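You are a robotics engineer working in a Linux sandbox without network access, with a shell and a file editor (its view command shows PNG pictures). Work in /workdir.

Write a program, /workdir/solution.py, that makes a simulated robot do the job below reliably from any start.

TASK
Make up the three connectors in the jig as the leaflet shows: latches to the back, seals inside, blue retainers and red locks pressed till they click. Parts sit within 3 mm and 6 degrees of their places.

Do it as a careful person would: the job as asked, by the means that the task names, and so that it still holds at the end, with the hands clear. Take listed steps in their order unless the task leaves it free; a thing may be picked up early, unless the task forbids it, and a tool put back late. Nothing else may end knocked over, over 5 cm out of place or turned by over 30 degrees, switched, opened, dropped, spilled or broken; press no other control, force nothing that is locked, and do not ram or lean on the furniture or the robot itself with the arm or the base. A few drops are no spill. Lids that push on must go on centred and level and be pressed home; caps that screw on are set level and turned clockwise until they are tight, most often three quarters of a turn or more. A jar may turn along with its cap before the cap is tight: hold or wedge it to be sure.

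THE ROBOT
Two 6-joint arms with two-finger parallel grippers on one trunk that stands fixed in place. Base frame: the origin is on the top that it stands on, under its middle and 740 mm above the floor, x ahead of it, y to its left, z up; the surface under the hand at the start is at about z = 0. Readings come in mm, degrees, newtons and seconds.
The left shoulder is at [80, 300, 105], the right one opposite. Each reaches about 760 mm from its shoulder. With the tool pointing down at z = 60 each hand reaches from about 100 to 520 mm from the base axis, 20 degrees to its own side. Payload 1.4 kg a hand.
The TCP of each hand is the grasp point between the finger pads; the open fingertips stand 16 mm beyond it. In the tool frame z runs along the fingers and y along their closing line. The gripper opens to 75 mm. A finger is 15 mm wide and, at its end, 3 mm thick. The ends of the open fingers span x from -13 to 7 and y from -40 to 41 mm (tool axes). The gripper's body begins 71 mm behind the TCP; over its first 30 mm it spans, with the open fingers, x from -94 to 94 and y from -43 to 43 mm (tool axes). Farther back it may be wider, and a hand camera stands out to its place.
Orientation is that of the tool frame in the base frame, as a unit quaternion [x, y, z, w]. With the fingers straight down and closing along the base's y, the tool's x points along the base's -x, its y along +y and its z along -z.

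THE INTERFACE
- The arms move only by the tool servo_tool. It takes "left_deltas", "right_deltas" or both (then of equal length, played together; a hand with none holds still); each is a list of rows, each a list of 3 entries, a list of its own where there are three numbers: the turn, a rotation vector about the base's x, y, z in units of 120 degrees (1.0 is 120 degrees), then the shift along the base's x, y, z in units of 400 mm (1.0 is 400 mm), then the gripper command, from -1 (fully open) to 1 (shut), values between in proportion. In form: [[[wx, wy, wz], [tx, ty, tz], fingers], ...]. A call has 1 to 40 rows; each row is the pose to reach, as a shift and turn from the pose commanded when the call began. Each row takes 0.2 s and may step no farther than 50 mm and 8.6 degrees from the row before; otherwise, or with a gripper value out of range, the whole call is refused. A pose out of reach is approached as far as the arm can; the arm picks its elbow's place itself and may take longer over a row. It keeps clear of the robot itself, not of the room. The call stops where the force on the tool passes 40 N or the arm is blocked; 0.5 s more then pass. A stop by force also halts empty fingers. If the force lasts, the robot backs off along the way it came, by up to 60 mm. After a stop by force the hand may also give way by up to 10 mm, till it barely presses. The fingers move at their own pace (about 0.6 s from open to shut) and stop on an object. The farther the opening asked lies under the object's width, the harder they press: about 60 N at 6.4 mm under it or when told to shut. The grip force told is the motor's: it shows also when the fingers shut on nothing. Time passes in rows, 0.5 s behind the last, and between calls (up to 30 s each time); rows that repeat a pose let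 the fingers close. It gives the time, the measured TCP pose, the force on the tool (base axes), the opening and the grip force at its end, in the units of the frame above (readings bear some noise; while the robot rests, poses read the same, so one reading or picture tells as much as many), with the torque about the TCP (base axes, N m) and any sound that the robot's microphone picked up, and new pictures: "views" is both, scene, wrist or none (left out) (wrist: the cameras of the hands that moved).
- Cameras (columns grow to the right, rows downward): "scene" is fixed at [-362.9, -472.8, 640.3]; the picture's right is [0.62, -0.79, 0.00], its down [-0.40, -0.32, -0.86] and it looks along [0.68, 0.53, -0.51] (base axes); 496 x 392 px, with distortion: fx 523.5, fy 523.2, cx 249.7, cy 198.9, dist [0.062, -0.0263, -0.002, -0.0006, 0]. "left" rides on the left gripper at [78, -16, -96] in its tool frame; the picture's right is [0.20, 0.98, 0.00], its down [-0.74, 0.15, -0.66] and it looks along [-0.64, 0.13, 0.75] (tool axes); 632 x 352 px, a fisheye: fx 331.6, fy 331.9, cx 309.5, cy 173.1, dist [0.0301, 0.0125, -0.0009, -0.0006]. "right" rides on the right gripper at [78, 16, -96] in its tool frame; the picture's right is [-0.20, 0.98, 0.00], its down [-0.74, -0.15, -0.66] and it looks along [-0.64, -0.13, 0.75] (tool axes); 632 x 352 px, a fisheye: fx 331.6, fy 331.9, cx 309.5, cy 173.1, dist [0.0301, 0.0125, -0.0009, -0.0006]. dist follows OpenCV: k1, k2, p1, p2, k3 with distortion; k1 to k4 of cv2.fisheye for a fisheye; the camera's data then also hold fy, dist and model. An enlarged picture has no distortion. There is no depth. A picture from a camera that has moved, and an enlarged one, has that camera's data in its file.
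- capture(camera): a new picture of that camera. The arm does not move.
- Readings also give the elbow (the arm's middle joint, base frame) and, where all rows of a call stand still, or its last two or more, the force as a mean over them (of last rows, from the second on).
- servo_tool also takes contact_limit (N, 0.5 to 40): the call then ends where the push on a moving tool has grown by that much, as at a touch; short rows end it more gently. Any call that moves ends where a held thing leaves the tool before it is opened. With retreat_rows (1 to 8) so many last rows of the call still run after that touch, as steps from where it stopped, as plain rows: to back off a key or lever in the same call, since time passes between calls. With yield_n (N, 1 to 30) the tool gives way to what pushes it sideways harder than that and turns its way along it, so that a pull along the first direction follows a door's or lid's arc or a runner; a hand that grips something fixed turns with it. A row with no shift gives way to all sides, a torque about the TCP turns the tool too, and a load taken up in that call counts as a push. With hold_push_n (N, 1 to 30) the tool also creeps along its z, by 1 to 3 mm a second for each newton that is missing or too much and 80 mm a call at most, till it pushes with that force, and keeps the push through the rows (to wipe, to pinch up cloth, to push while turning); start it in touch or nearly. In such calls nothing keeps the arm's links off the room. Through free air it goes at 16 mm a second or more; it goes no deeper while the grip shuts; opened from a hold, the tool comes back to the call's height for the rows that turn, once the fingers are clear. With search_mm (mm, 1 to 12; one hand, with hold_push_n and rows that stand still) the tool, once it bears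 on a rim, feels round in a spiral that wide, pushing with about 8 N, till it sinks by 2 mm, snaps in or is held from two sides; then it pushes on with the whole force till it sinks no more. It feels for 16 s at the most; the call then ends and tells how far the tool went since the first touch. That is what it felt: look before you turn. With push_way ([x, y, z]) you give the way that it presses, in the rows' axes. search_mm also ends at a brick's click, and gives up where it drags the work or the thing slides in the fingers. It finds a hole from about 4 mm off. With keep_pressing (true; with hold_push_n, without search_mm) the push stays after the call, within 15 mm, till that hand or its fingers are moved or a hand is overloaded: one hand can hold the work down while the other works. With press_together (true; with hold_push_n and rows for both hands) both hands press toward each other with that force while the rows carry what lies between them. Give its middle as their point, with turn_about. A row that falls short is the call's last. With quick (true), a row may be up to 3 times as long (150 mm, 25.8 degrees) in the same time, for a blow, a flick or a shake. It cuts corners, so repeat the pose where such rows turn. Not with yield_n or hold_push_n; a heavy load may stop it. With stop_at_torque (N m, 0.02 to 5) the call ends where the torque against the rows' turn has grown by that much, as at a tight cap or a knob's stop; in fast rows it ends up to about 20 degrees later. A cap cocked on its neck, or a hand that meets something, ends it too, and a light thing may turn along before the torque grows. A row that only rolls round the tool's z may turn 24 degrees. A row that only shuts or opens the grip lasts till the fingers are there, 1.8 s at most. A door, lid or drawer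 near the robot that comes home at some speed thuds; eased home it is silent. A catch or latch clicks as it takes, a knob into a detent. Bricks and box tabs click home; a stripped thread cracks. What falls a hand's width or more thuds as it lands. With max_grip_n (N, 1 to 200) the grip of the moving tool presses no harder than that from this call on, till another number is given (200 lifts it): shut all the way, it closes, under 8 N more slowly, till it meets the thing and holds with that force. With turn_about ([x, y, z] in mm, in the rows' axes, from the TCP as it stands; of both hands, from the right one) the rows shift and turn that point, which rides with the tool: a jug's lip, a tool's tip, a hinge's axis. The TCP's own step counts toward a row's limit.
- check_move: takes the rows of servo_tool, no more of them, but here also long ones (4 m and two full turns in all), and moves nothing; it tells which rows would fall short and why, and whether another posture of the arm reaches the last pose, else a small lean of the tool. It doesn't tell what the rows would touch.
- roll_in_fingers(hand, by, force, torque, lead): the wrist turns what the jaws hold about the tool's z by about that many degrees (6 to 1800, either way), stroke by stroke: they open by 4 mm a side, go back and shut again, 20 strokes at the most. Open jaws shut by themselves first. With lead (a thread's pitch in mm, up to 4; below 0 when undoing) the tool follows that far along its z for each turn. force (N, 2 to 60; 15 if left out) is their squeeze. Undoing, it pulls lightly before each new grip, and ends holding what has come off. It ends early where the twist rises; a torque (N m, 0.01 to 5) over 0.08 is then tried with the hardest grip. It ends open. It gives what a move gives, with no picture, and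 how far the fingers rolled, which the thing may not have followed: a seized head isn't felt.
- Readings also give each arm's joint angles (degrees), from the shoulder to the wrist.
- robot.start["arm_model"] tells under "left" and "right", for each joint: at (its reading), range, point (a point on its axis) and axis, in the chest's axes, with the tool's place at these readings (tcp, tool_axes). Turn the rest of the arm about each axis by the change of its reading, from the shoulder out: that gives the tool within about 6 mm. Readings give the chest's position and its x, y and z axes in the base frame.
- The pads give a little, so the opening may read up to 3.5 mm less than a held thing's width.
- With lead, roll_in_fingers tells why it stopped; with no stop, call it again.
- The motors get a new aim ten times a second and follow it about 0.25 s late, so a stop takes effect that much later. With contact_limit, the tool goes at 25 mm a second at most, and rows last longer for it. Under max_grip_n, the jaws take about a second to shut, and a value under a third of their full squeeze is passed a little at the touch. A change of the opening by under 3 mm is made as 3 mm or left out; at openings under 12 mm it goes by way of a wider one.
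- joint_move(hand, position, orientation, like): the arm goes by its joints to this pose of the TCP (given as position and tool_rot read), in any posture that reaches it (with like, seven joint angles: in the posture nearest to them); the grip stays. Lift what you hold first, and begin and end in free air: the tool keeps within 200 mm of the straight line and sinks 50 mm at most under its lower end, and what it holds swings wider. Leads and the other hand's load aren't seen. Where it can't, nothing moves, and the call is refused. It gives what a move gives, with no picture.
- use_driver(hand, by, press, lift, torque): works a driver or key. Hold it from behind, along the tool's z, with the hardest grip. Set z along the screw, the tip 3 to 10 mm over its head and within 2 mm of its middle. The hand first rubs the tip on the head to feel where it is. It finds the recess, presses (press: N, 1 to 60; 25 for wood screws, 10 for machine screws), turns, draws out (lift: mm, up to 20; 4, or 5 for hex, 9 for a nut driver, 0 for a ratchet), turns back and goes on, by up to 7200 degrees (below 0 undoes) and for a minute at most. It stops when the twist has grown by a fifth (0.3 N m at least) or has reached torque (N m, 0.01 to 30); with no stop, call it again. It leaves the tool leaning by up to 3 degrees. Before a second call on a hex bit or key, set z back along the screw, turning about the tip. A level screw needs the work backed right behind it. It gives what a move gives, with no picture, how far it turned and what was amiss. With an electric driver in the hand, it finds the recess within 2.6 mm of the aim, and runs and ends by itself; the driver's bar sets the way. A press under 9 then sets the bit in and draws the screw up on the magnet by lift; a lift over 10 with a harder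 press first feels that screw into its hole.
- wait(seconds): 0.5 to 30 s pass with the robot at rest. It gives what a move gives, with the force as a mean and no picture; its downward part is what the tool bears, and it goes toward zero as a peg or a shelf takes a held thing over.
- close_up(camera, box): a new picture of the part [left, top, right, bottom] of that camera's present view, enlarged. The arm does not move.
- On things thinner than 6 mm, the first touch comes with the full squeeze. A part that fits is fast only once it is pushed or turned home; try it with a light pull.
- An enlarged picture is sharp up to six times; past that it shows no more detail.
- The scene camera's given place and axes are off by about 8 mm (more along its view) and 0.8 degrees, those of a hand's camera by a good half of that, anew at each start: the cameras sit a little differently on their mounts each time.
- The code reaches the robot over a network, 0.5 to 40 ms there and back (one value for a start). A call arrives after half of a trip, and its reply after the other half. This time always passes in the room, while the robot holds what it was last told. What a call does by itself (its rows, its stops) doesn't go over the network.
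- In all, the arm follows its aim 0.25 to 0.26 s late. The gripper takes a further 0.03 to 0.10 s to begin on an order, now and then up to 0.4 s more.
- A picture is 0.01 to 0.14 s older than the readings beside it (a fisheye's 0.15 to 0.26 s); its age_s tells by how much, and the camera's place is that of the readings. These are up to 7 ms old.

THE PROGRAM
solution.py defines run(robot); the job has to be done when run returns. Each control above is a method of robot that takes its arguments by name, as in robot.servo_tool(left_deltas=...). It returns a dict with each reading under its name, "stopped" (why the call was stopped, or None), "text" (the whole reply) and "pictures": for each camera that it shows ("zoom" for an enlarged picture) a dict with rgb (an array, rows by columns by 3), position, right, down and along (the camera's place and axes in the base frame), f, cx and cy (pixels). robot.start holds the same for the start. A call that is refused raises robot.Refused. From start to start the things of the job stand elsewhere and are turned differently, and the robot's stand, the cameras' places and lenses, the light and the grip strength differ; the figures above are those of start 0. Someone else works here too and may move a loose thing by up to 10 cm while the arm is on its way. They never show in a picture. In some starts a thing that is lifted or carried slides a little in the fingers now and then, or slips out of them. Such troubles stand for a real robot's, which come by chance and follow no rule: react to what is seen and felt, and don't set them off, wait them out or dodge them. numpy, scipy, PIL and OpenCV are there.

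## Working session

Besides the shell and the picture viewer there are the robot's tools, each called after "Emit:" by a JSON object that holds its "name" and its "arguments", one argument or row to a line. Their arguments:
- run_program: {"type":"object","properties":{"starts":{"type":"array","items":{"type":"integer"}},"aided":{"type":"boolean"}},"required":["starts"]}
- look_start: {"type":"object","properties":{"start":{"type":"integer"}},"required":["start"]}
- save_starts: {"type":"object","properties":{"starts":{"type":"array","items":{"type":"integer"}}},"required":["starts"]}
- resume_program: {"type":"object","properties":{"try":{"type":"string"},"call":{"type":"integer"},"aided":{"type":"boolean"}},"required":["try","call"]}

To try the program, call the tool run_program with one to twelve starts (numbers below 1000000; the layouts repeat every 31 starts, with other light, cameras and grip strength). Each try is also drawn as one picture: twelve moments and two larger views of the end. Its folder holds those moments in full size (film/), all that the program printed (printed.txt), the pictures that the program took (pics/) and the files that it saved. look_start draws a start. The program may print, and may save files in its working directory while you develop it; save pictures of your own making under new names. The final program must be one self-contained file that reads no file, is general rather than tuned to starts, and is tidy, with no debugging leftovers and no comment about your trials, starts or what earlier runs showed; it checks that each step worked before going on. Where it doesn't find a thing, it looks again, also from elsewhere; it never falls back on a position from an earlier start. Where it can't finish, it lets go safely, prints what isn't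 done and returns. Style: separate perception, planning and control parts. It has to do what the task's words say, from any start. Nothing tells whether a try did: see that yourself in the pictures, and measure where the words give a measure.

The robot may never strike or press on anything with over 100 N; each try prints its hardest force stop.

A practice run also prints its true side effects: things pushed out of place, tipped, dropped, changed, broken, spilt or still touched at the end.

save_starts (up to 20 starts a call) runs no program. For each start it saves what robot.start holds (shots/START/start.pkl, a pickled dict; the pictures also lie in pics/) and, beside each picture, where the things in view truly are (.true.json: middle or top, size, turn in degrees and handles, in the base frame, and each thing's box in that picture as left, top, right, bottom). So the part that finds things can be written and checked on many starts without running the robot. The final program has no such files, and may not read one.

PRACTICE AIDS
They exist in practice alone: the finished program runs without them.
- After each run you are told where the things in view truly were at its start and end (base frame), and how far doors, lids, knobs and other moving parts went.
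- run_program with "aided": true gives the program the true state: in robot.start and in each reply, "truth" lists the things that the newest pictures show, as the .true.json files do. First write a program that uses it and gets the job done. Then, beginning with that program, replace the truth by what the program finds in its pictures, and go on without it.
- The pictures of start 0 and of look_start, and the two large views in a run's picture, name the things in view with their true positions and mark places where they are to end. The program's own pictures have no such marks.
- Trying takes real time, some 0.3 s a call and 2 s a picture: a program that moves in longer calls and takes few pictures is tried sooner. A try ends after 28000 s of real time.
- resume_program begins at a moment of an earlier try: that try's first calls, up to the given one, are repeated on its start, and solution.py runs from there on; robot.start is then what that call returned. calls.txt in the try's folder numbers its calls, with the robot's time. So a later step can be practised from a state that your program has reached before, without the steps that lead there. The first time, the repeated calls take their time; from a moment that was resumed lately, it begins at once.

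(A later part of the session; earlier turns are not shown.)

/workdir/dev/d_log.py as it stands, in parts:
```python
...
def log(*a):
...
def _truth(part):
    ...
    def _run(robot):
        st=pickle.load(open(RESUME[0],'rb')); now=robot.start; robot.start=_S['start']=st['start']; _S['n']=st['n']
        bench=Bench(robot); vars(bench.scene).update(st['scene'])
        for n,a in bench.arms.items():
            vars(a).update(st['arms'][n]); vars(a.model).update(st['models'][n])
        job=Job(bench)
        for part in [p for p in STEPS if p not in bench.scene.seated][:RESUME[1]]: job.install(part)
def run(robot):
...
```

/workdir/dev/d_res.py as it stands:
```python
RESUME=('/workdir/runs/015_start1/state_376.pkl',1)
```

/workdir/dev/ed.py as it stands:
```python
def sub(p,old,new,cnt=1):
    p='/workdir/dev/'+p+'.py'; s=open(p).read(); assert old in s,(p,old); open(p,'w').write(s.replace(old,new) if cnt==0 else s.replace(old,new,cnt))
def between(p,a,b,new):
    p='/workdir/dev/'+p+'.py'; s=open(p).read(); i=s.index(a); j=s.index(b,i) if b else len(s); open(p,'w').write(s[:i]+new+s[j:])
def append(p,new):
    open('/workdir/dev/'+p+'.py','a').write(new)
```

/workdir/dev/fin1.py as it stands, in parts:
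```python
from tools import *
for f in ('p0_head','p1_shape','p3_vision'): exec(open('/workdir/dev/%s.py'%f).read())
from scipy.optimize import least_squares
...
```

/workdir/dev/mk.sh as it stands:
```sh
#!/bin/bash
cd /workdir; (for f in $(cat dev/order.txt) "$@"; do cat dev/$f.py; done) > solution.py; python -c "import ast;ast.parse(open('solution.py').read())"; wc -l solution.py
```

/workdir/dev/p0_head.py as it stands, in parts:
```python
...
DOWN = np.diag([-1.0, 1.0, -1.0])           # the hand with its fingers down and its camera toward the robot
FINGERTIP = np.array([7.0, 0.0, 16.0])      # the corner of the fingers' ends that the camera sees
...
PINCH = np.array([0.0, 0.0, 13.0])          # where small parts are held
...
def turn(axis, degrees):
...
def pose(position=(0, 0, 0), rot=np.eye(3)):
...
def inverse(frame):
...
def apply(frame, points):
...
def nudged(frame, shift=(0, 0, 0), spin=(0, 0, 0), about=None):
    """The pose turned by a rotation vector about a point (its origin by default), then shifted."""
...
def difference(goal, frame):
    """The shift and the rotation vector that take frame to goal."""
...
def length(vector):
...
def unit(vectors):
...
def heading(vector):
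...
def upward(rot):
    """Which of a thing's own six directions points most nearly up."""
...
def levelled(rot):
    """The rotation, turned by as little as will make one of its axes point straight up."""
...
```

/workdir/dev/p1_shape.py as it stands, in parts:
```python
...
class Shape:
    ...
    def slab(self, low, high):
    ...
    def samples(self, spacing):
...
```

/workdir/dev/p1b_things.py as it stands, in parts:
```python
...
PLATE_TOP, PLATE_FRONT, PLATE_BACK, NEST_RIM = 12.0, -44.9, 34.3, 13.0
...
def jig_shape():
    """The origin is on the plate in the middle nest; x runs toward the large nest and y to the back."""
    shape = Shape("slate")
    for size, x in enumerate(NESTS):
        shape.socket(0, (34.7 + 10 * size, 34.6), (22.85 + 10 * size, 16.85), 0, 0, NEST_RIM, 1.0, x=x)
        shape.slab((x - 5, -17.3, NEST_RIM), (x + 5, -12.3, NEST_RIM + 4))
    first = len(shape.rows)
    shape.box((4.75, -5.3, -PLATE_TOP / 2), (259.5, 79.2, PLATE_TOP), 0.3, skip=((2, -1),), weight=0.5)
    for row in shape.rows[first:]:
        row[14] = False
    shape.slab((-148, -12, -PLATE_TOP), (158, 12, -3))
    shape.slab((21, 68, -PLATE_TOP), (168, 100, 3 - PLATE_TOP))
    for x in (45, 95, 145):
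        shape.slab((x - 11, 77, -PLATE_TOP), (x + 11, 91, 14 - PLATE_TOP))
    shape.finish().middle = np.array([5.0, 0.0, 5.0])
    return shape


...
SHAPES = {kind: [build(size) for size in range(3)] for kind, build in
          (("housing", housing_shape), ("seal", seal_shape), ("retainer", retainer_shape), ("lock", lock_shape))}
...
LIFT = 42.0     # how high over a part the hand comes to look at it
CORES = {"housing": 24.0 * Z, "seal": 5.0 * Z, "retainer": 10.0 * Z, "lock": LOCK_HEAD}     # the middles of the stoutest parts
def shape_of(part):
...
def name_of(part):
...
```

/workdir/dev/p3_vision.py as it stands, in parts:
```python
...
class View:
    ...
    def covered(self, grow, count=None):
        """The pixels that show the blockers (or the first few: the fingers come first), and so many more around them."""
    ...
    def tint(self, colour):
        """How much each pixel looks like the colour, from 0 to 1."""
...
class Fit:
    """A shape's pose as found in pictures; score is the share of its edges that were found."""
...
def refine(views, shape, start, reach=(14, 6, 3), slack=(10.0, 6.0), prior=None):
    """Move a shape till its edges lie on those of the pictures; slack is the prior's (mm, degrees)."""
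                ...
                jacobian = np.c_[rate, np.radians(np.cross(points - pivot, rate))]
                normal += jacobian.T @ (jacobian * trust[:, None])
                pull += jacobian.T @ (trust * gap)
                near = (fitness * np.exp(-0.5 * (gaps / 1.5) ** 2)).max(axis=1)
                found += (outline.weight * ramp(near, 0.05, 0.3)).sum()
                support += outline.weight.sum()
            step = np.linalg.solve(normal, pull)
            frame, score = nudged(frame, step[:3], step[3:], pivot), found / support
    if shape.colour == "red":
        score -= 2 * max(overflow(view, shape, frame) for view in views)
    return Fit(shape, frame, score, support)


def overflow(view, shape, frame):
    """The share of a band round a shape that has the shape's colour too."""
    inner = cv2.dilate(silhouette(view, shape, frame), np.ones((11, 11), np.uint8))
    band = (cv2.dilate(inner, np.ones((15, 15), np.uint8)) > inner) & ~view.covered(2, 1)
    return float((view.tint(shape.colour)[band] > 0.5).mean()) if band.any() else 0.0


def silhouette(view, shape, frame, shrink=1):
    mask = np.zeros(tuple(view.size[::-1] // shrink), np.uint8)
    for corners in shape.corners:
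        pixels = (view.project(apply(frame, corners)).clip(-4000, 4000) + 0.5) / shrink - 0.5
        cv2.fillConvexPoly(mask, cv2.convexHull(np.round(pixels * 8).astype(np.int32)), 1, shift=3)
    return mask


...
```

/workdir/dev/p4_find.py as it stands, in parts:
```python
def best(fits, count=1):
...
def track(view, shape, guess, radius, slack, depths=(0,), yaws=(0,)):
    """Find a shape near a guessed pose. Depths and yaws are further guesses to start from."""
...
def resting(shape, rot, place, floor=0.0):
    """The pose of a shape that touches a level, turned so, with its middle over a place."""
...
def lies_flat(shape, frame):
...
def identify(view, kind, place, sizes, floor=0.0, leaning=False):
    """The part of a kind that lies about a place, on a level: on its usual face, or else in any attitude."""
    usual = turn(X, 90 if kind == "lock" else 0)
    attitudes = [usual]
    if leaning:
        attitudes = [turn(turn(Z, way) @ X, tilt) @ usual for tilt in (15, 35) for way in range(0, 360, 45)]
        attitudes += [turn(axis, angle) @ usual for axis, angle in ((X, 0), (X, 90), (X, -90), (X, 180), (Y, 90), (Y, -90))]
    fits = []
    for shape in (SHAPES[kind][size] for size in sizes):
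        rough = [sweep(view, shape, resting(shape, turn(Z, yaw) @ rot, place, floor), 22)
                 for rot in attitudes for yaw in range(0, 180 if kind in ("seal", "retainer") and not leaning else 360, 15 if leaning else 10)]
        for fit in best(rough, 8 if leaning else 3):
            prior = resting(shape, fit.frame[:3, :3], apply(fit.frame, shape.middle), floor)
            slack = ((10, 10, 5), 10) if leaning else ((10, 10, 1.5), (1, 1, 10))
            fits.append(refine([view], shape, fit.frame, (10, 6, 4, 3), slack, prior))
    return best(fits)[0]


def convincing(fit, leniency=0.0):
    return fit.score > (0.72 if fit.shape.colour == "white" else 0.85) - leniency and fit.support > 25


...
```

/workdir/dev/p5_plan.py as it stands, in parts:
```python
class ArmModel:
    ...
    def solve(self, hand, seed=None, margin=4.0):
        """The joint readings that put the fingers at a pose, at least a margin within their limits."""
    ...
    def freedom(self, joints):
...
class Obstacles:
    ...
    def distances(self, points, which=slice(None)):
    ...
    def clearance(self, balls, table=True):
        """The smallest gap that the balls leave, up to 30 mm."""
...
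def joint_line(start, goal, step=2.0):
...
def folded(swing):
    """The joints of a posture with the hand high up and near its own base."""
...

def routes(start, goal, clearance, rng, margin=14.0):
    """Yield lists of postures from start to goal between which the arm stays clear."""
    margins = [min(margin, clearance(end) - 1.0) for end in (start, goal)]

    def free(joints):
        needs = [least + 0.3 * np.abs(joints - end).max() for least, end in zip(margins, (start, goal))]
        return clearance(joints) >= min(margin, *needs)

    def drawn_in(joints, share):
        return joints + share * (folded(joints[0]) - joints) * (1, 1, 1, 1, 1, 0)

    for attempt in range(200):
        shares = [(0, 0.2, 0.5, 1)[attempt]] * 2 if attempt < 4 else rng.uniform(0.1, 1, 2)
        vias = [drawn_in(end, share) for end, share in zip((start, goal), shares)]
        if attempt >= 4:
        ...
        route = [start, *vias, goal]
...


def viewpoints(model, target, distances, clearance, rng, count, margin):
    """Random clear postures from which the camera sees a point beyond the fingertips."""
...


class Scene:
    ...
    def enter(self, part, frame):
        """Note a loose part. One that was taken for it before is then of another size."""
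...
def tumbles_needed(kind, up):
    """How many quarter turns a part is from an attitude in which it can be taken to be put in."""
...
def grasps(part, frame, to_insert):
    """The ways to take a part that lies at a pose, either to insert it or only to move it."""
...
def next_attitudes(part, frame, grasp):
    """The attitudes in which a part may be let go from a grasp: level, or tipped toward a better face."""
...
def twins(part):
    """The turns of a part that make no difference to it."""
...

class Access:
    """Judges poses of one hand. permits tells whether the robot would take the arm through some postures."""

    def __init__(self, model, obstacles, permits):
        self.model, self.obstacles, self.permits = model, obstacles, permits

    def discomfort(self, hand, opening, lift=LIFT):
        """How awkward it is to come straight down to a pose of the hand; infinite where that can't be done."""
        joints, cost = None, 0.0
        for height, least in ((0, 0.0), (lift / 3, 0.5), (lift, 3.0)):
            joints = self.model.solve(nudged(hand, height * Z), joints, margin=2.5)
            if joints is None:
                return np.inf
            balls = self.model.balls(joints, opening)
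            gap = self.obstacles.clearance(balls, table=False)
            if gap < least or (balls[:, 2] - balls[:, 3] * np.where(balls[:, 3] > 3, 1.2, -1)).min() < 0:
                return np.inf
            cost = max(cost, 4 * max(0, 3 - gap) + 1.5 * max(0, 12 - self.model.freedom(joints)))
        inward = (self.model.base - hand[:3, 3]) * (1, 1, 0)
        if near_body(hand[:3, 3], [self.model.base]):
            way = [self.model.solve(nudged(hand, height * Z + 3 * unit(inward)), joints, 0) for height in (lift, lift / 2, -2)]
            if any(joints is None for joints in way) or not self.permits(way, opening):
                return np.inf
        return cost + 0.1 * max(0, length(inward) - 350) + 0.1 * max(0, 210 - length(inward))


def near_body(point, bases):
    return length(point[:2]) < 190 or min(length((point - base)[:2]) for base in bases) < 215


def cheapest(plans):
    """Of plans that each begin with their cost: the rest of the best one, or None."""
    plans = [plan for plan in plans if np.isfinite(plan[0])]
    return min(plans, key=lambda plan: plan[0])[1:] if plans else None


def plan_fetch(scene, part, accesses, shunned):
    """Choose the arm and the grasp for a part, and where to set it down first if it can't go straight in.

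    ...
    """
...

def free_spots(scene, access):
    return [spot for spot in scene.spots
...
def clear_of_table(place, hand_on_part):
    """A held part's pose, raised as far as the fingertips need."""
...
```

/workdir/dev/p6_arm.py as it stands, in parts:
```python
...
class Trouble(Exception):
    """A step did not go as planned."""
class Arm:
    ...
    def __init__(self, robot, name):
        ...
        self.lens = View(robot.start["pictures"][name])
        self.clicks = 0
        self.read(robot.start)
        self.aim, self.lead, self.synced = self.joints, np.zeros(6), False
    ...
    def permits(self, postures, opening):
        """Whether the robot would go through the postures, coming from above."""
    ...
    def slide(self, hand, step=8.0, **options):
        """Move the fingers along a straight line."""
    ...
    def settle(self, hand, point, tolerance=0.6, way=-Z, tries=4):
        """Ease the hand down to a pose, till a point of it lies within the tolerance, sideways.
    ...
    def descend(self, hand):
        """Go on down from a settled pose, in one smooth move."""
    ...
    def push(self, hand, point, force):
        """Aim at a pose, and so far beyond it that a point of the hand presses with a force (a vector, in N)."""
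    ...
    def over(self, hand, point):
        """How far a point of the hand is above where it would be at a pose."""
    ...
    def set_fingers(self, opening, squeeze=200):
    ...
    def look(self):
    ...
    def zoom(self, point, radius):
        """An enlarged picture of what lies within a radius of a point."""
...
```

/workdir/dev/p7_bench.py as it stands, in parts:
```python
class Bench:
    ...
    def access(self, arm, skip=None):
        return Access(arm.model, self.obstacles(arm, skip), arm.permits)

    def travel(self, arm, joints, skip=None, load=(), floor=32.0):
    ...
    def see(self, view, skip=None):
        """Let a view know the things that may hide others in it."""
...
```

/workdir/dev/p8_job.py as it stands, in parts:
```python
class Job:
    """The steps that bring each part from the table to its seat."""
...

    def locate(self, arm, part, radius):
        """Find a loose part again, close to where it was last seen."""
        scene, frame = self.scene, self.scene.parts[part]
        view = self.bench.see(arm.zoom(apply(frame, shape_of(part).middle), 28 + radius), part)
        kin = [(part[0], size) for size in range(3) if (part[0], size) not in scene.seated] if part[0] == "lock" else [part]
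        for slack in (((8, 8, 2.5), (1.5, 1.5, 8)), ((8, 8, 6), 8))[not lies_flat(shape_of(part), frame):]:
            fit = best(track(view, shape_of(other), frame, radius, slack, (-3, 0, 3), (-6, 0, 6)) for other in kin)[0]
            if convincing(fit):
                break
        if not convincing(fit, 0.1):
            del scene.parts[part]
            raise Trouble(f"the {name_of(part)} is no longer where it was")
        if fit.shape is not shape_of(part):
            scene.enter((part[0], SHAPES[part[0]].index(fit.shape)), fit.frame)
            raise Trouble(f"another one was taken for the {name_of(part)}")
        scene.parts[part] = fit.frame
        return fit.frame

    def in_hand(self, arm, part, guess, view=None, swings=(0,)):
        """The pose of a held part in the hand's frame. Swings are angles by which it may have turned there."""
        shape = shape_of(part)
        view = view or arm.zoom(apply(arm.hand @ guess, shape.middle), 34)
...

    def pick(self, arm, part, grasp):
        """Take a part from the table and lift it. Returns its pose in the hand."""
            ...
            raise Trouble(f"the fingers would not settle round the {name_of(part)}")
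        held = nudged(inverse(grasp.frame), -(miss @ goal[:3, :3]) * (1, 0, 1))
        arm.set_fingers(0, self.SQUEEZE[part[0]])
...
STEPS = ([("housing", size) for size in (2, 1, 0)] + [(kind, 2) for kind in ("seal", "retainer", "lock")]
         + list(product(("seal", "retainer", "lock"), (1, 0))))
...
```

View /workdir/tmp/m.png

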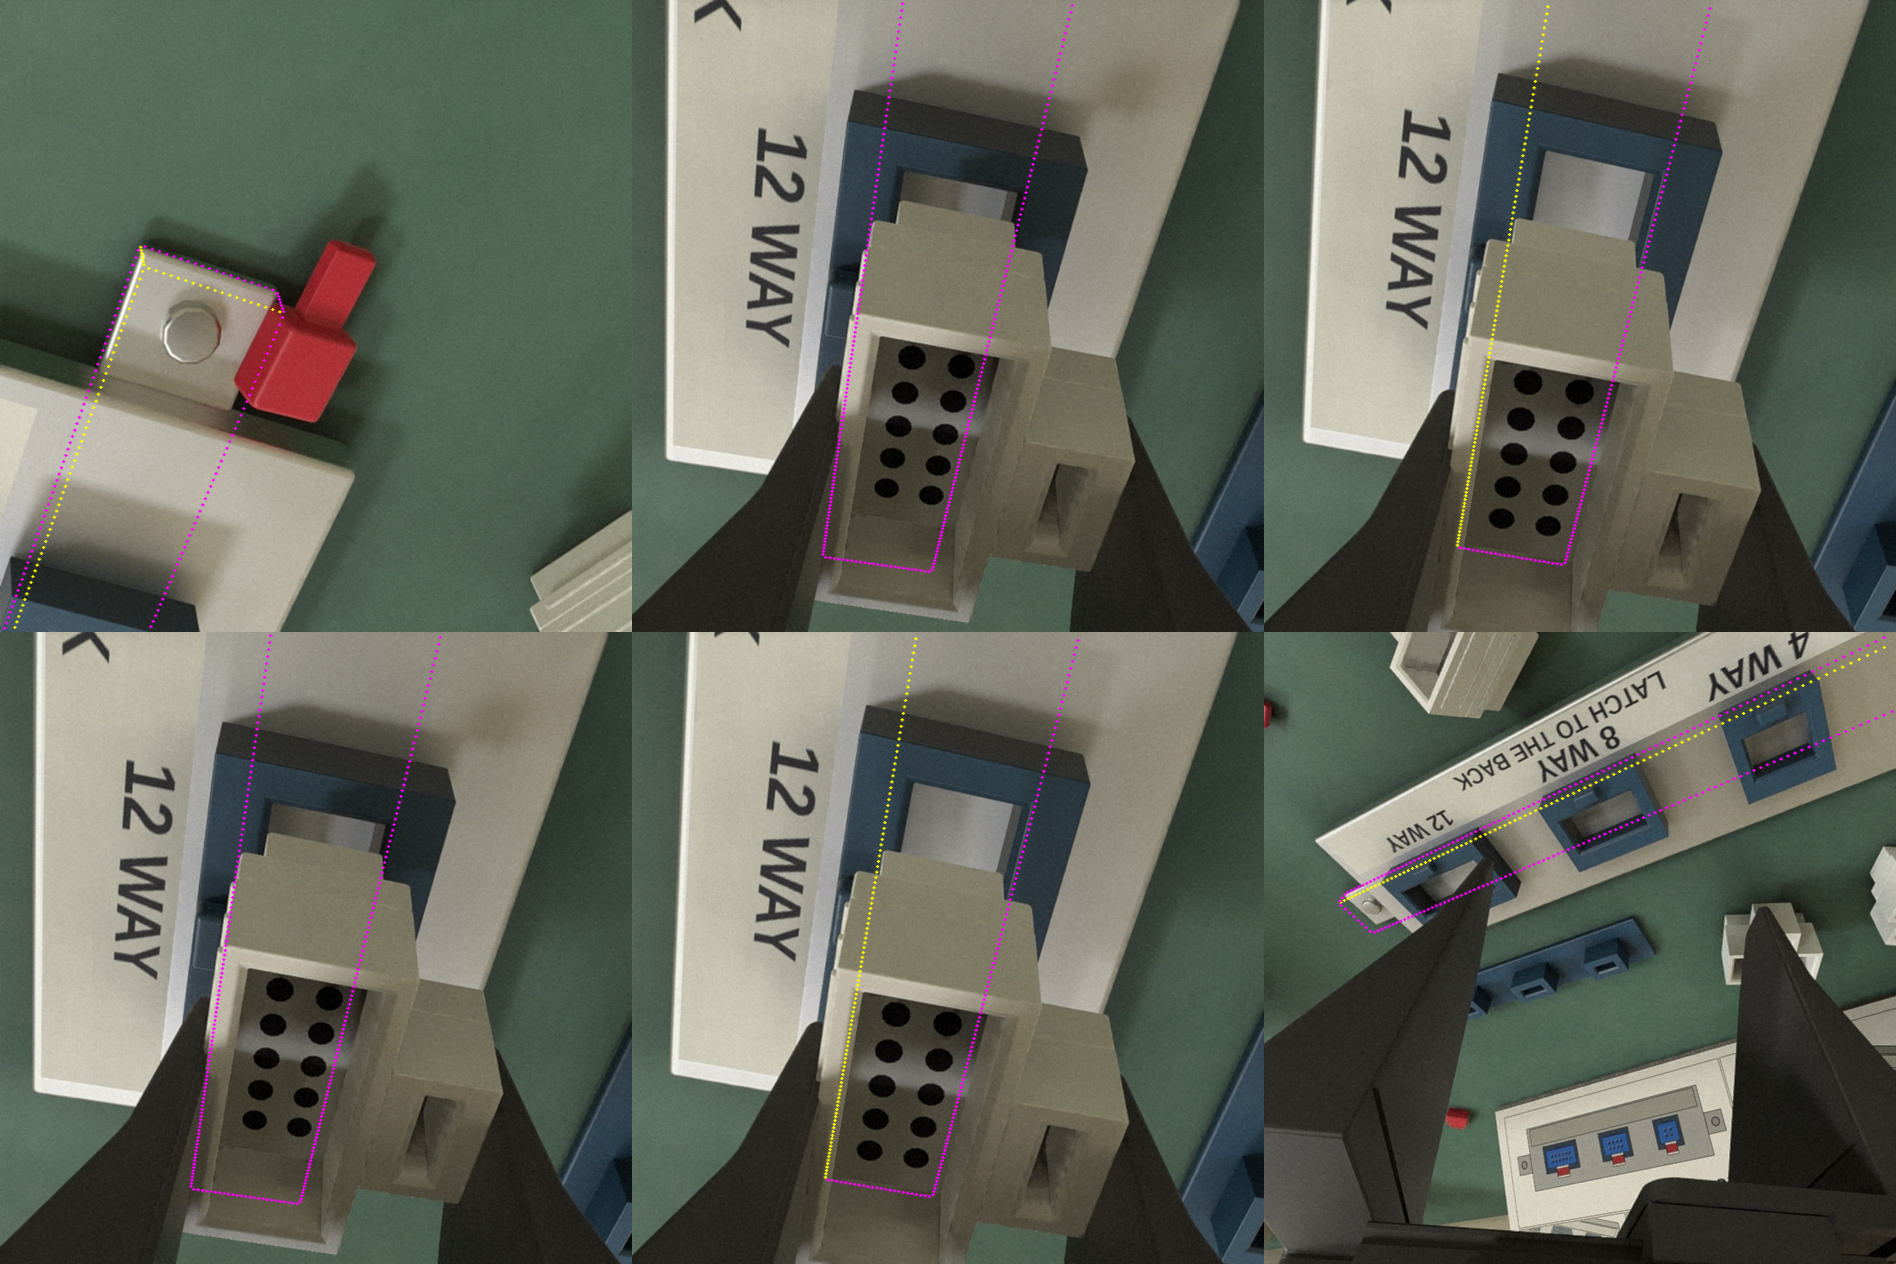

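```bash
cd /workdir/dev; python - <<'E'
from ed import *
sub('p1b_things','''    shape.slab((-148, -12, -PLATE_TOP), (158, 12, -3))
    shape.slab((21, 68, -PLATE_TOP), (168, 100, 3 - PLATE_TOP))
    for x in (45, 95, 145):
        shape.slab((x - 11, 77, -PLATE_TOP), (x + 11, 91, 14 - PLATE_TOP))
''','''    ears = [(5, 0, 306, 24, 4), (-137, 0, 9, 9, 8), (147, 0, 9, 9, 8)]
    rack = [(94.5, 84.6, 148, 31.5, 4)] + [(45 + 50 * size, 84.6, 21.8 + 2.2 * size, 14.7, 18) for size in range(3)]
    for x, y, width, depth, height in ears + rack:
        shape.slab((x - width / 2, y - depth / 2, -PLATE_TOP), (x + width / 2, y + depth / 2, height - PLATE_TOP))
''')
sub('d_log',"        for part in [p for p in STEPS","        if 'experiment' in globals(): return experiment(job)\n        for part in [p for p in STEPS")
open('d_exp.py','w').write('''
def experiment(job):
    b,sc=job.bench,job.scene; arm=b.arms['left']; job.arm=arm
    for part,force,tilt in ((('lock',1),4,0),(('seal',2),4,0),(('retainer',2),4,0),(('lock',2),6,25),(('retainer',1),4,0),(('lock',1),8,-25)):
        try:
            fr=sc.parts[part]; sh=shape_of(part); tip=np.array([0.5-np.sign(tilt)*4.5,0,16])
            def goal_of(fr):
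                top=apply(fr,CORES[part[0]]); top[2]=apply(fr,sh.points)[:,2].max()
                rot=turn(Z,heading(top-arm.model.base))@DOWN@turn(Y,tilt); return pose(top-rot@tip,rot)
            arm.set_fingers(30); b.travel(arm,arm.model.solve(nudged(goal_of(fr),LIFT*Z)))
            fr=job.locate(arm,part,14); goal=goal_of(fr); arm.set_fingers(0,20)
            arm.settle(nudged(goal,10*Z),tip,1.0); arm.descend(goal)
            way=unit((arm.model.base-goal[:3,3])*(1,1,0)); way=turn(Z,90*(tilt==0))@way
            arm.push(goal,tip,-force*Z)
            for d in (10,20,30,40): arm.push(nudged(goal,d*way),tip,-force*Z+1.0*way)
            moved=apply(arm.hand,tip)-apply(goal,tip); log('moved',moved,'way',way)
            arm.slide(nudged(arm.hand,LIFT*Z),pace=0.3); arm.set_fingers(30)
            sc.parts[part]=nudged(fr,moved*(1,1,0)); arm.look(); log('AFTER',_truth(part)); job.locate(arm,part,30)
        except Trouble as t: log('TROUBLE',t)
''')
E
cd ..; ls runs/021_start0/*.pkl; 
```

```text
runs/021_start0/state_146.pkl
runs/021_start0/state_175.pkl
runs/021_start0/state_201.pkl
runs/021_start0/state_221.pkl
runs/021_start0/state_243.pkl
runs/021_start0/state_303.pkl
runs/021_start0/state_451.pkl
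runs/021_start0/state_480.pkl
runs/021_start0/state_506.pkl
runs/021_start0/state_542.pkl
runs/021_start0/state_608.pkl
runs/021_start0/state_705.pkl
```

```bash
cd /workdir; echo "RESUME=('/workdir/runs/021_start0/state_221.pkl',0)" > dev/d_res.py; dev/mk.sh d_res d_exp d_log
```

```text
1932 solution.py
```

Emit:
{"name": "resume_program", "arguments": {
  "try": "021_start0",
  "call": 221,
  "aided": true
}}

```text
start 0: the program ran to its end; ended at 256 s after 1 calls; force stops 0; side effects: none; picture: runs/022_start0/film.png
truly, at the start (base frame, mm): small connector housing middle [207.0, 123.0, 18.0], turned -84.0 degrees; small wire seal middle [302.0, 362.0, 5.0], turned -124.0 degrees; medium connector housing middle [162.0, 229.0, 18.0], turned 140.0 degrees; medium wire seal middle [266.0, -21.0, 5.0], turned -155.0 degrees; large connector housing middle [202.0, 495.0, 18.0], turned 40.0 degrees; large wire seal middle [243.0, 340.0, 5.0], turned 104.0 degrees; small retainer middle [117.0, -21.0, 7.0], turned -87.0 degrees; small latch lock middle [365.0, 207.0, 5.0], turned -3.0 degrees; medium retainer middle [339.0, -54.0, 7.0], turned -47.0 degrees; medium latch lock middle [281.0, -77.0, 5.0], turned -16.0 degrees; large retainer middle [236.0, -153.0, 7.0], turned -16.0 degrees; large latch lock middle [362.0, -151.0, 5.0], turned 119.0 degrees; brake hub middle [308.0, -375.0, 9.0], turned -180.0 degrees; leaflet middle [567.0, 173.0, 133.0], turned -91.0 degrees; yellow wire reel middle [315.0, -458.0, 23.0], turned 180.0 degrees; blue wire reel middle [226.0, -375.0, 23.0], turned -180.0 degrees
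truly, at the end (base frame, mm): small connector housing middle [282.0, 230.0, 31.0], turned -90.0 degrees; small wire seal middle [302.0, 362.0, 5.0], turned -124.0 degrees; medium connector housing middle [282.0, 155.0, 31.0], turned -90.0 degrees; medium wire seal middle [266.0, -21.0, 5.0], turned -155.0 degrees; large connector housing middle [282.0, 70.0, 31.0], turned -90.0 degrees; large wire seal middle [243.0, 340.0, 5.0], turned 104.0 degrees; small retainer middle [117.0, -21.0, 7.0], turned -87.0 degrees; small latch lock middle [365.0, 207.0, 5.0], turned -3.0 degrees; medium latch lock middle [281.0, -77.0, 5.0], turned -16.0 degrees; large retainer middle [236.0, -153.0, 7.0], turned -16.0 degrees; large latch lock middle [362.0, -151.0, 5.0], turned 119.0 degrees; blue wire reel middle [226.0, -375.0, 23.0], turned -180.0 degrees; white wire reel middle [226.0, -464.0, 23.0], turned -180.0 degrees; brake hub middle [308.0, -375.0, 9.0], turned -180.0 degrees; yellow wire reel middle [315.0, -458.0, 23.0], turned 180.0 degrees; brake hub middle [371.0, -512.0, 9.0], turned -180.0 degrees
TypeError: unsupported operand type(s) for +: 'NoneType' and 'float'
```

```bash
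cd /workdir; cat runs/022_start0/log.txt | tail -20 | cut -c1-200
```

```text
  File "solution.py", line 1926, in _run
    if 'experiment' in globals(): return experiment(job)
                                         ~~~~~~~~~~^^^^^
  File "solution.py", line 1826, in experiment
    arm.set_fingers(30); b.travel(arm,arm.model.solve(nudged(goal_of(fr),LIFT*Z)))
                         ~~~~~~~~^^^^^^^^^^^^^^^^^^^^^^^^^^^^^^^^^^^^^^^^^^^^^^^^^
  File "solution.py", line 1365, in travel
    for route in routes(arm.joints, joints, self.clearance(arm, skip, load, floor), self.rng):
                 ~~~~~~^^^^^^^^^^^^^^^^^^^^^^^^^^^^^^^^^^^^^^^^^^^^^^^^^^^^^^^^^^^^^^^^^^^^^^
  File "solution.py", line 891, in routes
    margins = [min(margin, clearance(end) - 1.0) for end in (start, goal)]
                           ~~~~~~~~~^^^^^
  File "solution.py", line 1355, in gap
    balls = arm.model.balls(joints, arm.opening, load)
  File "solution.py", line 806, in balls
    links = self.stand @ self.chain.links(joints + self.offsets)
                                          ~~~~~~~^~~~~~~~~~~~~~
TypeError: unsupported operand type(s) for +: 'NoneType' and 'float'

 222  255.6  END real 1 cpu 0 pics 0 rss 115
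```

```bash
cd /workdir/dev; python - <<'E'
from ed import *
# ---- overflow only where the size is in question
sub('p3_vision','''    if shape.colour == "red":
        score -= 2 * max(overflow(view, shape, frame) for view in views)
    return Fit(shape, frame, score, support)
''','''    return Fit(shape, frame, score, support)
''')
between('p3_vision','def overflow(','def silhouette(','''def sized(view, fit):
    """A lock's fit, marked down where there is more red round it: a lock also fits inside a larger one."""
    if fit.shape.colour == "red":
        inner = cv2.dilate(silhouette(view, fit.shape, fit.frame), np.ones((11, 11), np.uint8))
        band = (cv2.dilate(inner, np.ones((15, 15), np.uint8)) > inner) & ~view.covered(2, 1)
        for shape, frame, _ in view.blockers:
            if shape.colour == "red":
                band &= silhouette(view, shape, frame) == 0
        fit.score -= 2 * (view.tint("red")[band] > 0.5).sum() / max(1, band.sum())
    return fit


''')
sub('p4_find','fits.append(refine([view], shape, fit.frame, (10, 6, 4, 3), slack, prior))','fits.append(sized(view, refine([view], shape, fit.frame, (10, 6, 4, 3), slack, prior)))')
sub('p4_find','''def convincing(fit, leniency=0.0):
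    return fit.score > (0.72 if fit.shape.colour == "white" else 0.85) - leniency and fit.support > 25''','''def convincing(fit, leniency=0.0, support=25):
    return fit.score > (0.72 if fit.shape.colour == "white" else 0.85) - leniency and fit.support > support''')
# ---- routes
between('p5_plan','def routes(','def viewpoints(','''def routes(model, start, goal, clearance, rng, margin=14.0):
    """Yield lists of postures from start to goal between which the arm stays clear."""
    def ladder(joints):
        """The postures straight above one, as far up as that gains room."""
        rungs, gaps = [joints], [clearance(joints)]
        while len(rungs) < 10 and min(gaps[0], 3) - 1 < gaps[-1] < margin + 6:
            above = model.solve(nudged(model.hand(rungs[-1]), 10 * Z), rungs[-1], margin=1)
            if above is None:
                break
            rungs.append(above)
            gaps.append(clearance(above))
        return rungs[:1 + int(np.argmax(np.array(gaps) - 0.5 * np.arange(len(gaps))))]

    def free(joints):
        needs = [least + 0.3 * np.abs(joints - end).max() for least, end in zip(margins, ends)]
        return clearance(joints) >= min(margin, *needs)

    def drawn_in(joints, share):
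        return joints + share * (folded(joints[0]) - joints) * (1, 1, 1, 1, 1, 0)

    up, down = [start], [goal]
    for attempt in range(-1, 200):
        if attempt == 0:
            up, down = ladder(start), ladder(goal)
        if attempt <= 0:
            ends = up[-1], down[-1]
            margins = [min(margin, clearance(end) - 1.0) for end in ends]
        shares = [(0, 0.2, 0.5, 1)[max(attempt, 0)]] * 2 if attempt < 4 else rng.uniform(0, 1, 2)
        vias = [drawn_in(end, share) for end, share in zip(ends, shares)]
        if attempt >= 4:
            cruise = rng.uniform((0, -22, -15, -25, -10, -110), (0, 10, 22, 3, 10, 110))
            vias[1:1] = [folded(end[0] + rng.uniform(-25, 25)) + cruise for end in ends][:attempt % 3]
        route = [ends[0], *vias, ends[1]]
        if all(map(free, vias)) and all(free(joints) for a, b in zip(route, route[1:]) for joints in joint_line(a, b, 2.5)):
            yield up[1:] + vias + down[::-1]


''')
sub('p7_bench','routes(arm.joints, joints,','routes(arm.model, arm.joints, joints,')
# ---- access
between('p5_plan','class Access:','def near_body(','''class Access:
    """Judges poses of one hand.

    permits tells whether the robot would take the arm through some postures; failures are poses that went wrong.
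    """

    def __init__(self, model, obstacles, permits, failures):
        self.model, self.obstacles, self.permits, self.failures = model, obstacles, permits, failures

    def discomfort(self, hand, opening, lift=LIFT, tolerance=0.0):
        """How awkward it is to come straight down to a pose of the hand; infinite where that can't be done."""
        joints, cost = None, 0.0
        for height, least in ((0, 0.5), (lift / 3, 1.0), (lift, 3.0)):
            joints = self.model.solve(nudged(hand, height * Z), joints, margin=2.5 - tolerance)
            if joints is None:
                return np.inf
            balls = self.model.balls(joints, opening)
            gap = self.obstacles.clearance(balls, table=False)
            if gap < least - tolerance or (balls[:, 2] - balls[:, 3] * np.where(balls[:, 3] > 3, 1.2, -1)).min() < -2 * tolerance:
                return np.inf
            cost = max(cost, 8 * max(0, 3 - gap) + 1.5 * max(0, 12 - self.model.freedom(joints)))
        inward = (self.model.base - hand[:3, 3]) * (1, 1, 0)
        if near_body(hand[:3, 3], [self.model.base]) and not tolerance:
            way = [self.model.solve(nudged(hand, height * Z + 3 * unit(inward)), joints, 0) for height in (lift, lift / 2, -2)]
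            if any(joints is None for joints in way) or not self.permits(way, opening):
                return np.inf
        cost += 45 * sum(max(map(length, difference(hand, failure))) < 15 for failure in self.failures)
        return cost + 0.1 * max(0, length(inward) - 350) + 0.1 * max(0, 210 - length(inward))

    def blindness(self, hand, points):
        """The share of some points that things hide from the camera, at a pose of the hand."""
        rays = unit(apply(hand, self.model.camera_on_hand[:3, 3]) - points)
        along = points[:, None] + rays[:, None] * np.arange(6, 90, 6)[:, None]
        return float((self.obstacles.distances(along.reshape(-1, 3)).min(axis=0).reshape(len(points), -1) < 0).any(axis=1).mean())


''')
sub('p7_bench','arm.permits)\n','arm.permits, arm.failures)\n')
sub('p6_arm','        self.clicks = 0\n','        self.clicks, self.failures = 0, []\n')
between('p5_plan','def plan_fetch(','def free_spots(','''def plan_fetch(scene, part, accesses):
    """Choose the arm and the grasp for a part, and where to set it down first if it can't go straight in."""
    frame, seat, shape, known = scene.parts[part], scene.seat(part), shape_of(part), {}

    def at(name, place, grasp):
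        key = name, grasp.opening, tuple((place @ grasp.frame).round(1).ravel())
        if key not in known:
            known[key] = accesses[name].discomfort(place @ grasp.frame, grasp.opening)
            if place is frame and np.isfinite(known[key]):
                known[key] += 60 * accesses[name].blindness(place @ grasp.frame, apply(place, shape.points)) ** 2
        return known[key]

    def ways_in(place):
        for name, grasp in product(accesses, grasps(part, place, True)):
            upright = grasps(part, seat, True)[0] if part[0] == "lock" else grasp
            cost = min(at(name, nudged(seat, 12 * Z) @ twin, upright) for twin in twins(part))
            if np.isfinite(cost):
                yield cost + grasp.cost + at(name, place, grasp), name, grasp

    def onward(place):
        if tumbles_needed(part[0], upward(place)):
            return 0
        return min([60] + [way[0] for way in ways_in(resting(shape, levelled(place[:3, :3]), apply(place, shape.middle)))])

    def detour(spot):
        return 30 + 0.03 * (length(spot - frame[:3, 3]) + length(spot - seat[:3, 3]))

    def least():
        return min((plan[0] for plan in plans), default=np.inf)

    plans, lifts = [(*way, None) for way in ways_in(frame)], []
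    for name, grasp in product(accesses, grasps(part, frame, False)) if least() > 30 else ():
        attitudes = next_attitudes(part, frame, grasp)
        if attitudes and (len(attitudes) == 1 or abs(grasp.frame[:3, 0] @ upward(frame)) > 0.3):
            bonus = 0 if len(attitudes) == 1 else 100 * abs(grasp.frame[:3, 0] @ upward(frame))
            lifts.append((at(name, frame, grasp) + grasp.cost - bonus, name, grasp, attitudes))
    lifts = sorted((lift for lift in lifts if np.isfinite(lift[0])), key=lambda lift: lift[0])[:6]
    for spot in sorted(free_spots(scene, accesses[lifts[0][1]]), key=detour) if lifts else ():
        if least() < detour(spot) + lifts[0][0] + 20:
            break
        for (cost, name, grasp, attitudes), yaw in product(lifts, range(0, 360, 30)):
            for shortfall, rot in enumerate(attitudes):
                place = clear_of_table(resting(shape, turn(Z, yaw) @ rot, spot), grasp.frame)
                total = cost + detour(spot) + 5 * shortfall
                if total < least() and total + at(name, place, grasp) < least():
                    plans.append((total + at(name, place, grasp) + 2 * onward(place), name, grasp, place))
    return cheapest(plans)


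def touch_pose(part, frame, rot):
    """The pose of the hand, turned so, whose shut fingers rest on top of a part, and the point that touches."""
    shape, up = shape_of(part), upward(frame)
    top = CORES[part[0]] + up * ((shape.points - CORES[part[0]]) @ up).max()
    tip = np.array([1.5 + np.clip(-40 * rot[2, 0], -5.5, 5.5), 0, 16])
    return pose(apply(frame, top) - rot @ tip, rot), tip


def plan_drag(scene, part, accesses):
    """Choose the arm, the turn of its hand and the shift by which a fingertip draws a part into the open."""
    shape, frame, shifts = shape_of(part), scene.parts[part], []
    index, share = shape.samples(3.0)
    points = apply(frame, shape.a[index] + (shape.b - shape.a)[index] * share[:, None]) + 2.5 * Z
    obstacles = scene.obstacles((), part)
    for way in (turn(Z, angle) @ X for angle in range(0, 360, 15)):
        gaps = [obstacles.distances(points + way * distance).min() for distance in range(0, 65, 4)]
        for count in (6, 11, 16):
            end = points.mean(axis=0) + way * 4 * count
            nearest = min(length((end - base)[:2]) for base in scene.bases)
            cramped = max(0, 190 - length(end[:2])) + max(0, 215 - nearest) + max(0, nearest - 380)
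            scraping = max(0, min(gaps[0], 2) - min(gaps[:count + 1]))
            shifts.append((20 * scraping + 3 * max(0, 14 - gaps[count]) + 0.5 * cramped + 0.4 * count, way * 4 * count))
    shifts, touches, plans = sorted(shifts, key=lambda shift: shift[0])[:8], [], []
    for (name, access), yaw, tilt, roll in product(accesses.items(), range(0, 360, 30), (0, 20, -20, 35, -35), (0, 20, -20)):
        hand = touch_pose(part, frame, turn(Z, yaw) @ DOWN @ turn(Y, tilt) @ turn(X, roll))[0]
        touches.append((access.discomfort(hand, 0, tolerance=1e-6) + 0.5 * np.hypot(tilt, roll), name, hand))
    for cost, name, hand in sorted((touch for touch in touches if np.isfinite(touch[0])), key=lambda touch: touch[0])[:40]:
        access = accesses[name]
        if len(plans) < 24 and np.isfinite(access.discomfort(hand, 0)):
            cost += 40 * access.blindness(hand, apply(frame, shape.points))
            for drawback, shift in shifts:
                way = max(access.discomfort(nudged(hand, share * shift), 0, tolerance=1e-6) for share in (0.3, 0.6, 1))
                plans += [(cost + drawback + way, name, hand[:3, :3], shift)] if np.isfinite(way) else []
    return cheapest(plans)


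''')
# ---- job
between('p8_job','    def locate(','    def in_hand(','''    def locate(self, arm, part, radius):
        """Find a loose part again, close to where it was last seen."""
        scene, frame, shape = self.scene, self.scene.parts[part], shape_of(part)
        view = self.bench.see(arm.zoom(apply(frame, shape.middle), 28 + radius), part)
        kin = [(part[0], size) for size in range(3) if part[0] == "lock" and (part[0], size) not in scene.seated | {part}]
        for slack in (((8, 8, 2.5), (1.5, 1.5, 8)), ((8, 8, 6), 8))[not lies_flat(shape, frame):]:
            fit, *rivals = (sized(view, track(view, shape_of(other), frame, radius, slack, (-3, 0, 3), (-6, 0, 6)))
                            for other in [part] + kin)
            if convincing(fit, support=9):
                break
        for rival in best(rivals):
            if convincing(rival) and rival.score > fit.score + 0.05:
                scene.enter((part[0], SHAPES[part[0]].index(rival.shape)), rival.frame)
                raise Trouble(f"another one was taken for the {name_of(part)}")
        if not convincing(fit, 0.1) and not convincing(fit, support=9):
            del scene.parts[part]
            raise Trouble(f"the {name_of(part)} is no longer where it was")
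        scene.parts[part] = fit.frame
        return fit.frame

''')
between('p8_job','    def pick(','        held = nudged(inverse(grasp.frame)','''    def come_over(self, arm, part, hand, opening):
        """Bring the hand over a pose at a part, and find the part from there."""
        hover = arm.model.solve(nudged(hand, LIFT * Z), margin=1)
        if hover is None:
            raise Trouble(f"the {name_of(part)} is out of reach")
        arm.set_fingers(opening)
        self.bench.travel(arm, hover)
        return self.locate(arm, part, 14)

    def drag(self, arm, part, rot, shift):
        """Draw a part over the table, with the shut fingers pressed on top of it."""
        frame = self.come_over(arm, part, touch_pose(part, self.scene.parts[part], rot)[0], 30)
        hand, tip = touch_pose(part, frame, rot)
        arm.set_fingers(0, 20)
        arm.settle(nudged(hand, 10 * Z), tip, 1.0)
        arm.descend(hand)
        for share in np.linspace(0, 1, 2 + int(length(shift) / 10)):
            arm.push(nudged(hand, share * shift), tip, -5 * Z + 1.5 * unit(share * shift))
        self.scene.parts[part] = nudged(frame, (apply(arm.hand, tip) - apply(hand, tip)) * (1, 1, 0))
        arm.push(arm.hand, tip, 2 * Z)
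        arm.slide(nudged(arm.hand, LIFT * Z), pace=0.3)
        arm.set_fingers(50)

    def pick(self, arm, part, grasp):
        """Take a part from the table and lift it. Returns its pose in the hand."""
        shape, allowance = shape_of(part), np.zeros(3)
        frame = self.come_over(arm, part, self.scene.parts[part] @ grasp.frame, grasp.opening)
        if not np.isfinite(self.bench.access(arm, part).discomfort(frame @ grasp.frame, grasp.opening, tolerance=1.2)):
            raise Trouble(f"there is less room at the {name_of(part)} than it seemed")
        for leniency in (1.0, 1.2, 1.5):
            goal = nudged(frame @ grasp.frame, allowance)
            rise = apply(frame, shape.points)[:, 2].max() - apply(goal, FINGERTIP * Z)[2] + 6
            arm.settle(nudged(goal, rise * Z), PINCH, 1.2)
            arm.descend(goal)
            if arm.over(goal, PINCH) > 6:
                raise Trouble(f"a finger came down on something at the {name_of(part)}")
            frame = self.locate(arm, part, 6)
            miss, closing = apply(arm.hand, PINCH) - apply(frame @ grasp.frame, PINCH), goal[:3, 1]
            room = min(3.0, 0.25 * (grasp.opening - grasp.width))
            limits = (1.5, room, 3.5) if part[0] == "lock" else (2.5, room, 1.6)
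            if (np.abs(np.array([np.cross(closing, Z), closing, Z]) @ miss) < leniency * np.array(limits)).all():
                break
            allowance += 0.5 * (apply(goal, PINCH) - allowance - apply(arm.hand, PINCH))
            arm.slide(nudged(arm.hand, (rise + 8) * Z), 30, pace=0.3)
        else:
            raise Trouble(f"the fingers would not settle round the {name_of(part)}")
''')
open('d_exp.py','w').write('''
def experiment(job):
    b,sc=job.bench,job.scene; arm=b.arms['left']; job.arm=arm
    for part in (('lock',1),('seal',2),('retainer',2),('lock',0),('retainer',0),('seal',1),('lock',1)):
        try:
            t=time.process_time(); plan=plan_drag(sc,part,{'left':b.access(arm,part)}); log('PLAN',part,plan and (plan[1][:,2],plan[2]),time.process_time()-t)
            if plan is None: continue
            job.drag(arm,part,*plan[1:]); arm.look(); log('AFTER',_truth(part),sc.parts[part][:3,3]); job.locate(arm,part,30)
        except Trouble as t: log('TROUBLE',t)
''')
sub('d_log',"        job=Job(bench)\n        if 'exp","        job=Job(bench)\n        if 'exp")
E
cd ..; dev/mk.sh d_res d_exp d_log
```

```text
2009 solution.py
```

Emit:
{"name": "resume_program", "arguments": {
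  "try": "021_start0",
  "call": 221,
  "aided": true
}}

```text
start 0: the program ran to its end; ended at 462 s after 130 calls; force stops 0; side effects: none; picture: runs/023_start0/film.png
truly, at the start (base frame, mm): small connector housing middle [207.0, 123.0, 18.0], turned -84.0 degrees; small wire seal middle [302.0, 362.0, 5.0], turned -124.0 degrees; medium connector housing middle [162.0, 229.0, 18.0], turned 140.0 degrees; medium wire seal middle [266.0, -21.0, 5.0], turned -155.0 degrees; large connector housing middle [202.0, 495.0, 18.0], turned 40.0 degrees; large wire seal middle [243.0, 340.0, 5.0], turned 104.0 degrees; small retainer middle [117.0, -21.0, 7.0], turned -87.0 degrees; small latch lock middle [365.0, 207.0, 5.0], turned -3.0 degrees; medium retainer middle [339.0, -54.0, 7.0], turned -47.0 degrees; medium latch lock middle [281.0, -77.0, 5.0], turned -16.0 degrees; large retainer middle [236.0, -153.0, 7.0], turned -16.0 degrees; large latch lock middle [362.0, -151.0, 5.0], turned 119.0 degrees; brake hub middle [308.0, -375.0, 9.0], turned -180.0 degrees; leaflet middle [567.0, 173.0, 133.0], turned -91.0 degrees; yellow wire reel middle [315.0, -458.0, 23.0], turned 180.0 degrees; blue wire reel middle [226.0, -375.0, 23.0], turned -180.0 degrees
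truly, at the end (base frame, mm): small connector housing middle [282.0, 230.0, 31.0], turned -90.0 degrees; small wire seal middle [302.0, 362.0, 5.0], turned -124.0 degrees; medium connector housing middle [282.0, 155.0, 31.0], turned -90.0 degrees; medium wire seal middle [264.0, -21.0, 5.0], turned -155.0 degrees; large connector housing middle [282.0, 70.0, 31.0], turned -90.0 degrees; large wire seal middle [245.0, 340.0, 5.0], turned 105.0 degrees; small retainer middle [174.0, -18.0, 7.0], turned -86.0 degrees; small latch lock middle [378.0, 210.0, 5.0], turned -2.0 degrees; medium retainer middle [339.0, -54.0, 7.0], turned -47.0 degrees; medium latch lock middle [265.0, -72.0, 5.0], turned -15.0 degrees; large retainer middle [232.0, -143.0, 7.0], turned -16.0 degrees; large latch lock middle [362.0, -151.0, 5.0], turned 119.0 degrees; blue wire reel middle [226.0, -375.0, 23.0], turned -180.0 degrees; white wire reel middle [226.0, -464.0, 23.0], turned -180.0 degrees; brake hub middle [308.0, -375.0, 9.0], turned -180.0 degrees; yellow wire reel middle [315.0, -458.0, 23.0], turned 180.0 degrees
```

```bash
cd /workdir; grep "PLAN\|AFTER\|locate\|TROUB\|Error\|File\|!" runs/023_start0/log.txt | sed 's/  */ /g' | cut -c1-180; grep "= push" runs/023_start0/log.txt | head -12 | sed 's/  */ /g'
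```

```text
 221 0.0 PLAN ('lock', 1) (array([ 0., 0., -1.]), array([-16.97, 16.97, 0. ])) 1.4468942159999998
 225 260.4 < locate <[290.7 -68.2 4.9] yaw-16.6 z[-0.29 -0.96 0.02]> ([281.0, -77.0, 5.0], -16.0, 90) hand z [-0. -0. -1.]
 236 279.6 AFTER ([276.0, -72.0, 5.0], -16.0, 90) [283.31 -61.84 4.94]
 237 279.6 < locate <[285.3 -63.8 5.4] yaw-16.3 z[-0.28 -0.96 0.03]> ([276.0, -72.0, 5.0], -16.0, 90) hand z [ 0.04 -0.04 -1. ]
 240 279.6 PLAN ('seal', 2) (array([ 0., 0., -1.]), array([23.18, 6.21, 0. ])) 2.3519736509999998
 244 288.3 < locate <[249.2 337.5 -0.8] yaw104.4 z[ 0.01 -0. 1. ]> ([243.0, 340.0, 5.0], 104.0, 0) hand z [ 0. 0.02 -1. ]
 255 306.5 AFTER ([245.0, 340.0, 5.0], 105.0, 0) [255.35 339.62 -0.78]
 256 306.5 < locate <[249.9 337.4 -0.4] yaw104.3 z[ 0.01 -0. 1. ]> ([245.0, 340.0, 5.0], 105.0, 0) hand z [-0.07 -0. -1. ]
 256 306.5 PLAN ('retainer', 2) (array([ 0.17, -0.3 , -0.94]), array([-6.21, 23.18, 0. ])) 2.5812867429999997
 260 315.8 < locate <[ 242.1 -158.7 3. ] yaw163.9 z[0.01 0.01 1. ]> ([236.0, -153.0, 7.0], -16.0, 0) hand z [ 0.18 -0.3 -0.94]
 273 341.1 AFTER ([232.0, -143.0, 7.0], -16.0, 0) [ 239.48 -146.1 2.98]
 274 341.1 < locate <[ 237.7 -149.5 3.3] yaw164.0 z[0.01 0.01 1. ]> ([232.0, -143.0, 7.0], -16.0, 0) hand z [ 0.19 -0.32 -0.93]
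 274 341.1 PLAN ('lock', 0) (array([ 0., 0., -1.]), array([23.18, 6.21, 0. ])) 1.8560063529999997
 278 348.9 < locate <[372.2 217.1 3.1] yaw-2.7 z[-0.05 -1. -0. ]> ([365.0, 207.0, 5.0], -3.0, 90) hand z [ 0. 0. -1.]
 291 372.0 AFTER ([378.0, 210.0, 5.0], -2.0, 90) [387.3 221.93 3.15]
 292 372.0 < locate <[384.4 220. 3.2] yaw-2.6 z[-0.05 -1. -0.01]> ([378.0, 210.0, 5.0], -2.0, 90) hand z [-0.03 0.01 -1. ]
 295 372.0 PLAN ('retainer', 0) (array([ 0., 0., -1.]), array([64., 0., 0.])) 1.6604371100000002
 300 381.7 < locate <[121.4 -26.9 3.6] yaw92.9 z[0.02 0.02 1. ]> ([117.0, -21.0, 7.0], -87.0, 0) hand z [-0. -0. -1.]
 315 403.8 AFTER ([174.0, -18.0, 7.0], -86.0, 0) [180.02 -24.52 3.62]
 316 403.8 < locate <[179. -23. 3.] yaw93.4 z[0.03 0.01 1. ]> ([174.0, -18.0, 7.0], -86.0, 0) hand z [-0. 0. -1.]
 316 403.8 PLAN ('seal', 1) (array([ 0., 0., -1.]), array([-24., 0., 0.])) 1.832828813999999
 320 409.6 < locate <[273.1 -25.7 -0.1] yaw24.7 z[0.01 0. 1. ]> ([266.0, -21.0, 5.0], -155.0, 0) hand z [-0. 0. -1.]
 332 430.2 AFTER ([264.0, -21.0, 5.0], -155.0, 0) [258.41 -26.75 -0.08]
 333 430.2 < locate <[269.3 -26.8 0.2] yaw25.1 z[0.01 0.01 1. ]> ([264.0, -21.0, 5.0], -155.0, 0) hand z [ 0.05 0.01 -1. ]
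 333 430.2 PLAN ('lock', 1) (array([ 0., 0., -1.]), array([-23.18, 6.21, 0. ])) 1.5210768829999992
 338 440.6 < locate <[286.6 -62.8 4.9] yaw-16.0 z[-0.28 -0.96 0.04]> ([276.0, -72.0, 5.0], -16.0, 90) hand z [ 0. -0. -1.]
 350 461.9 AFTER ([265.0, -72.0, 5.0], -15.0, 90) [272.75 -61.45 4.89]
 351 461.9 < locate <[273.5 -63.9 5.3] yaw-15.7 z[-0.27 -0.96 0.04]> ([265.0, -72.0, 5.0], -15.0, 90) hand z [ 0.04 -0.01 -1. ]
 229 269.8 = push [-0.37 -0.37 0.49] [ 0.02 -0.33 0.12] F [0.5, -1.8, 7.0] w 0.0 46.5
 230 271.3 = push [ 3.47 -4.01 0.48] [-0.81 -0.86 0.12] F [4.2, -3.8, 8.8] w 0.0 46.1
 231 272.5 = push [ 8.2 -9.03 0.47] [-2.01 -1.82 0.23] F [5.2, -5.4, 7.9] w 0.0 46.0
 232 273.6 = push [ 9.06 -9.99 0.54] [-2.1 -1.95 0.46] F [5.1, -4.4, 6.5] w 0.0 46.5
 233 275.9 = push [ 1.11 -2.26 1.3 ] [-0.68 -0.14 0.35] F [3.6, -4.4, 2.1] w 0.0 45.8
 248 296.7 = push [-0.21 -0.17 0.63] [0.08 0.05 0.02] F [1.3, 0.6, 7.9] w 0.0 0.0
 249 298.2 = push [-7.12 -1.13 0.47] [0.03 1.31 0.13] F [-4.7, -0.2, 8.8] w 0.0 0.0
 250 299.4 = push [-13.83 -2.77 0.44] [-0.36 2.48 0.24] F [-5.6, -1.3, 8.6] w 0.0 0.1
 251 300.5 = push [-16.04 -3.94 0.43] [-0.43 3.4 0.23] F [-5.1, -0.3, 7.6] w 0.0 0.0
 252 302.6 = push [-1.98 -0.91 0.83] [-0.09 0.58 0.11] F [1.2, 0.2, 1.5] w 0.0 0.1
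 266 330.3 = push [-0.04 -0.51 -0.09] [ 0.05 -0.21 0.14] F [0.9, -0.3, 6.1] w 0.0 46.1
 267 331.9 = push [ 2.72 -5.94 -0.8 ] [-0.8 -0.72 0.3 ] F [3.5, -8.7, 6.6] w 0.0 45.9
```

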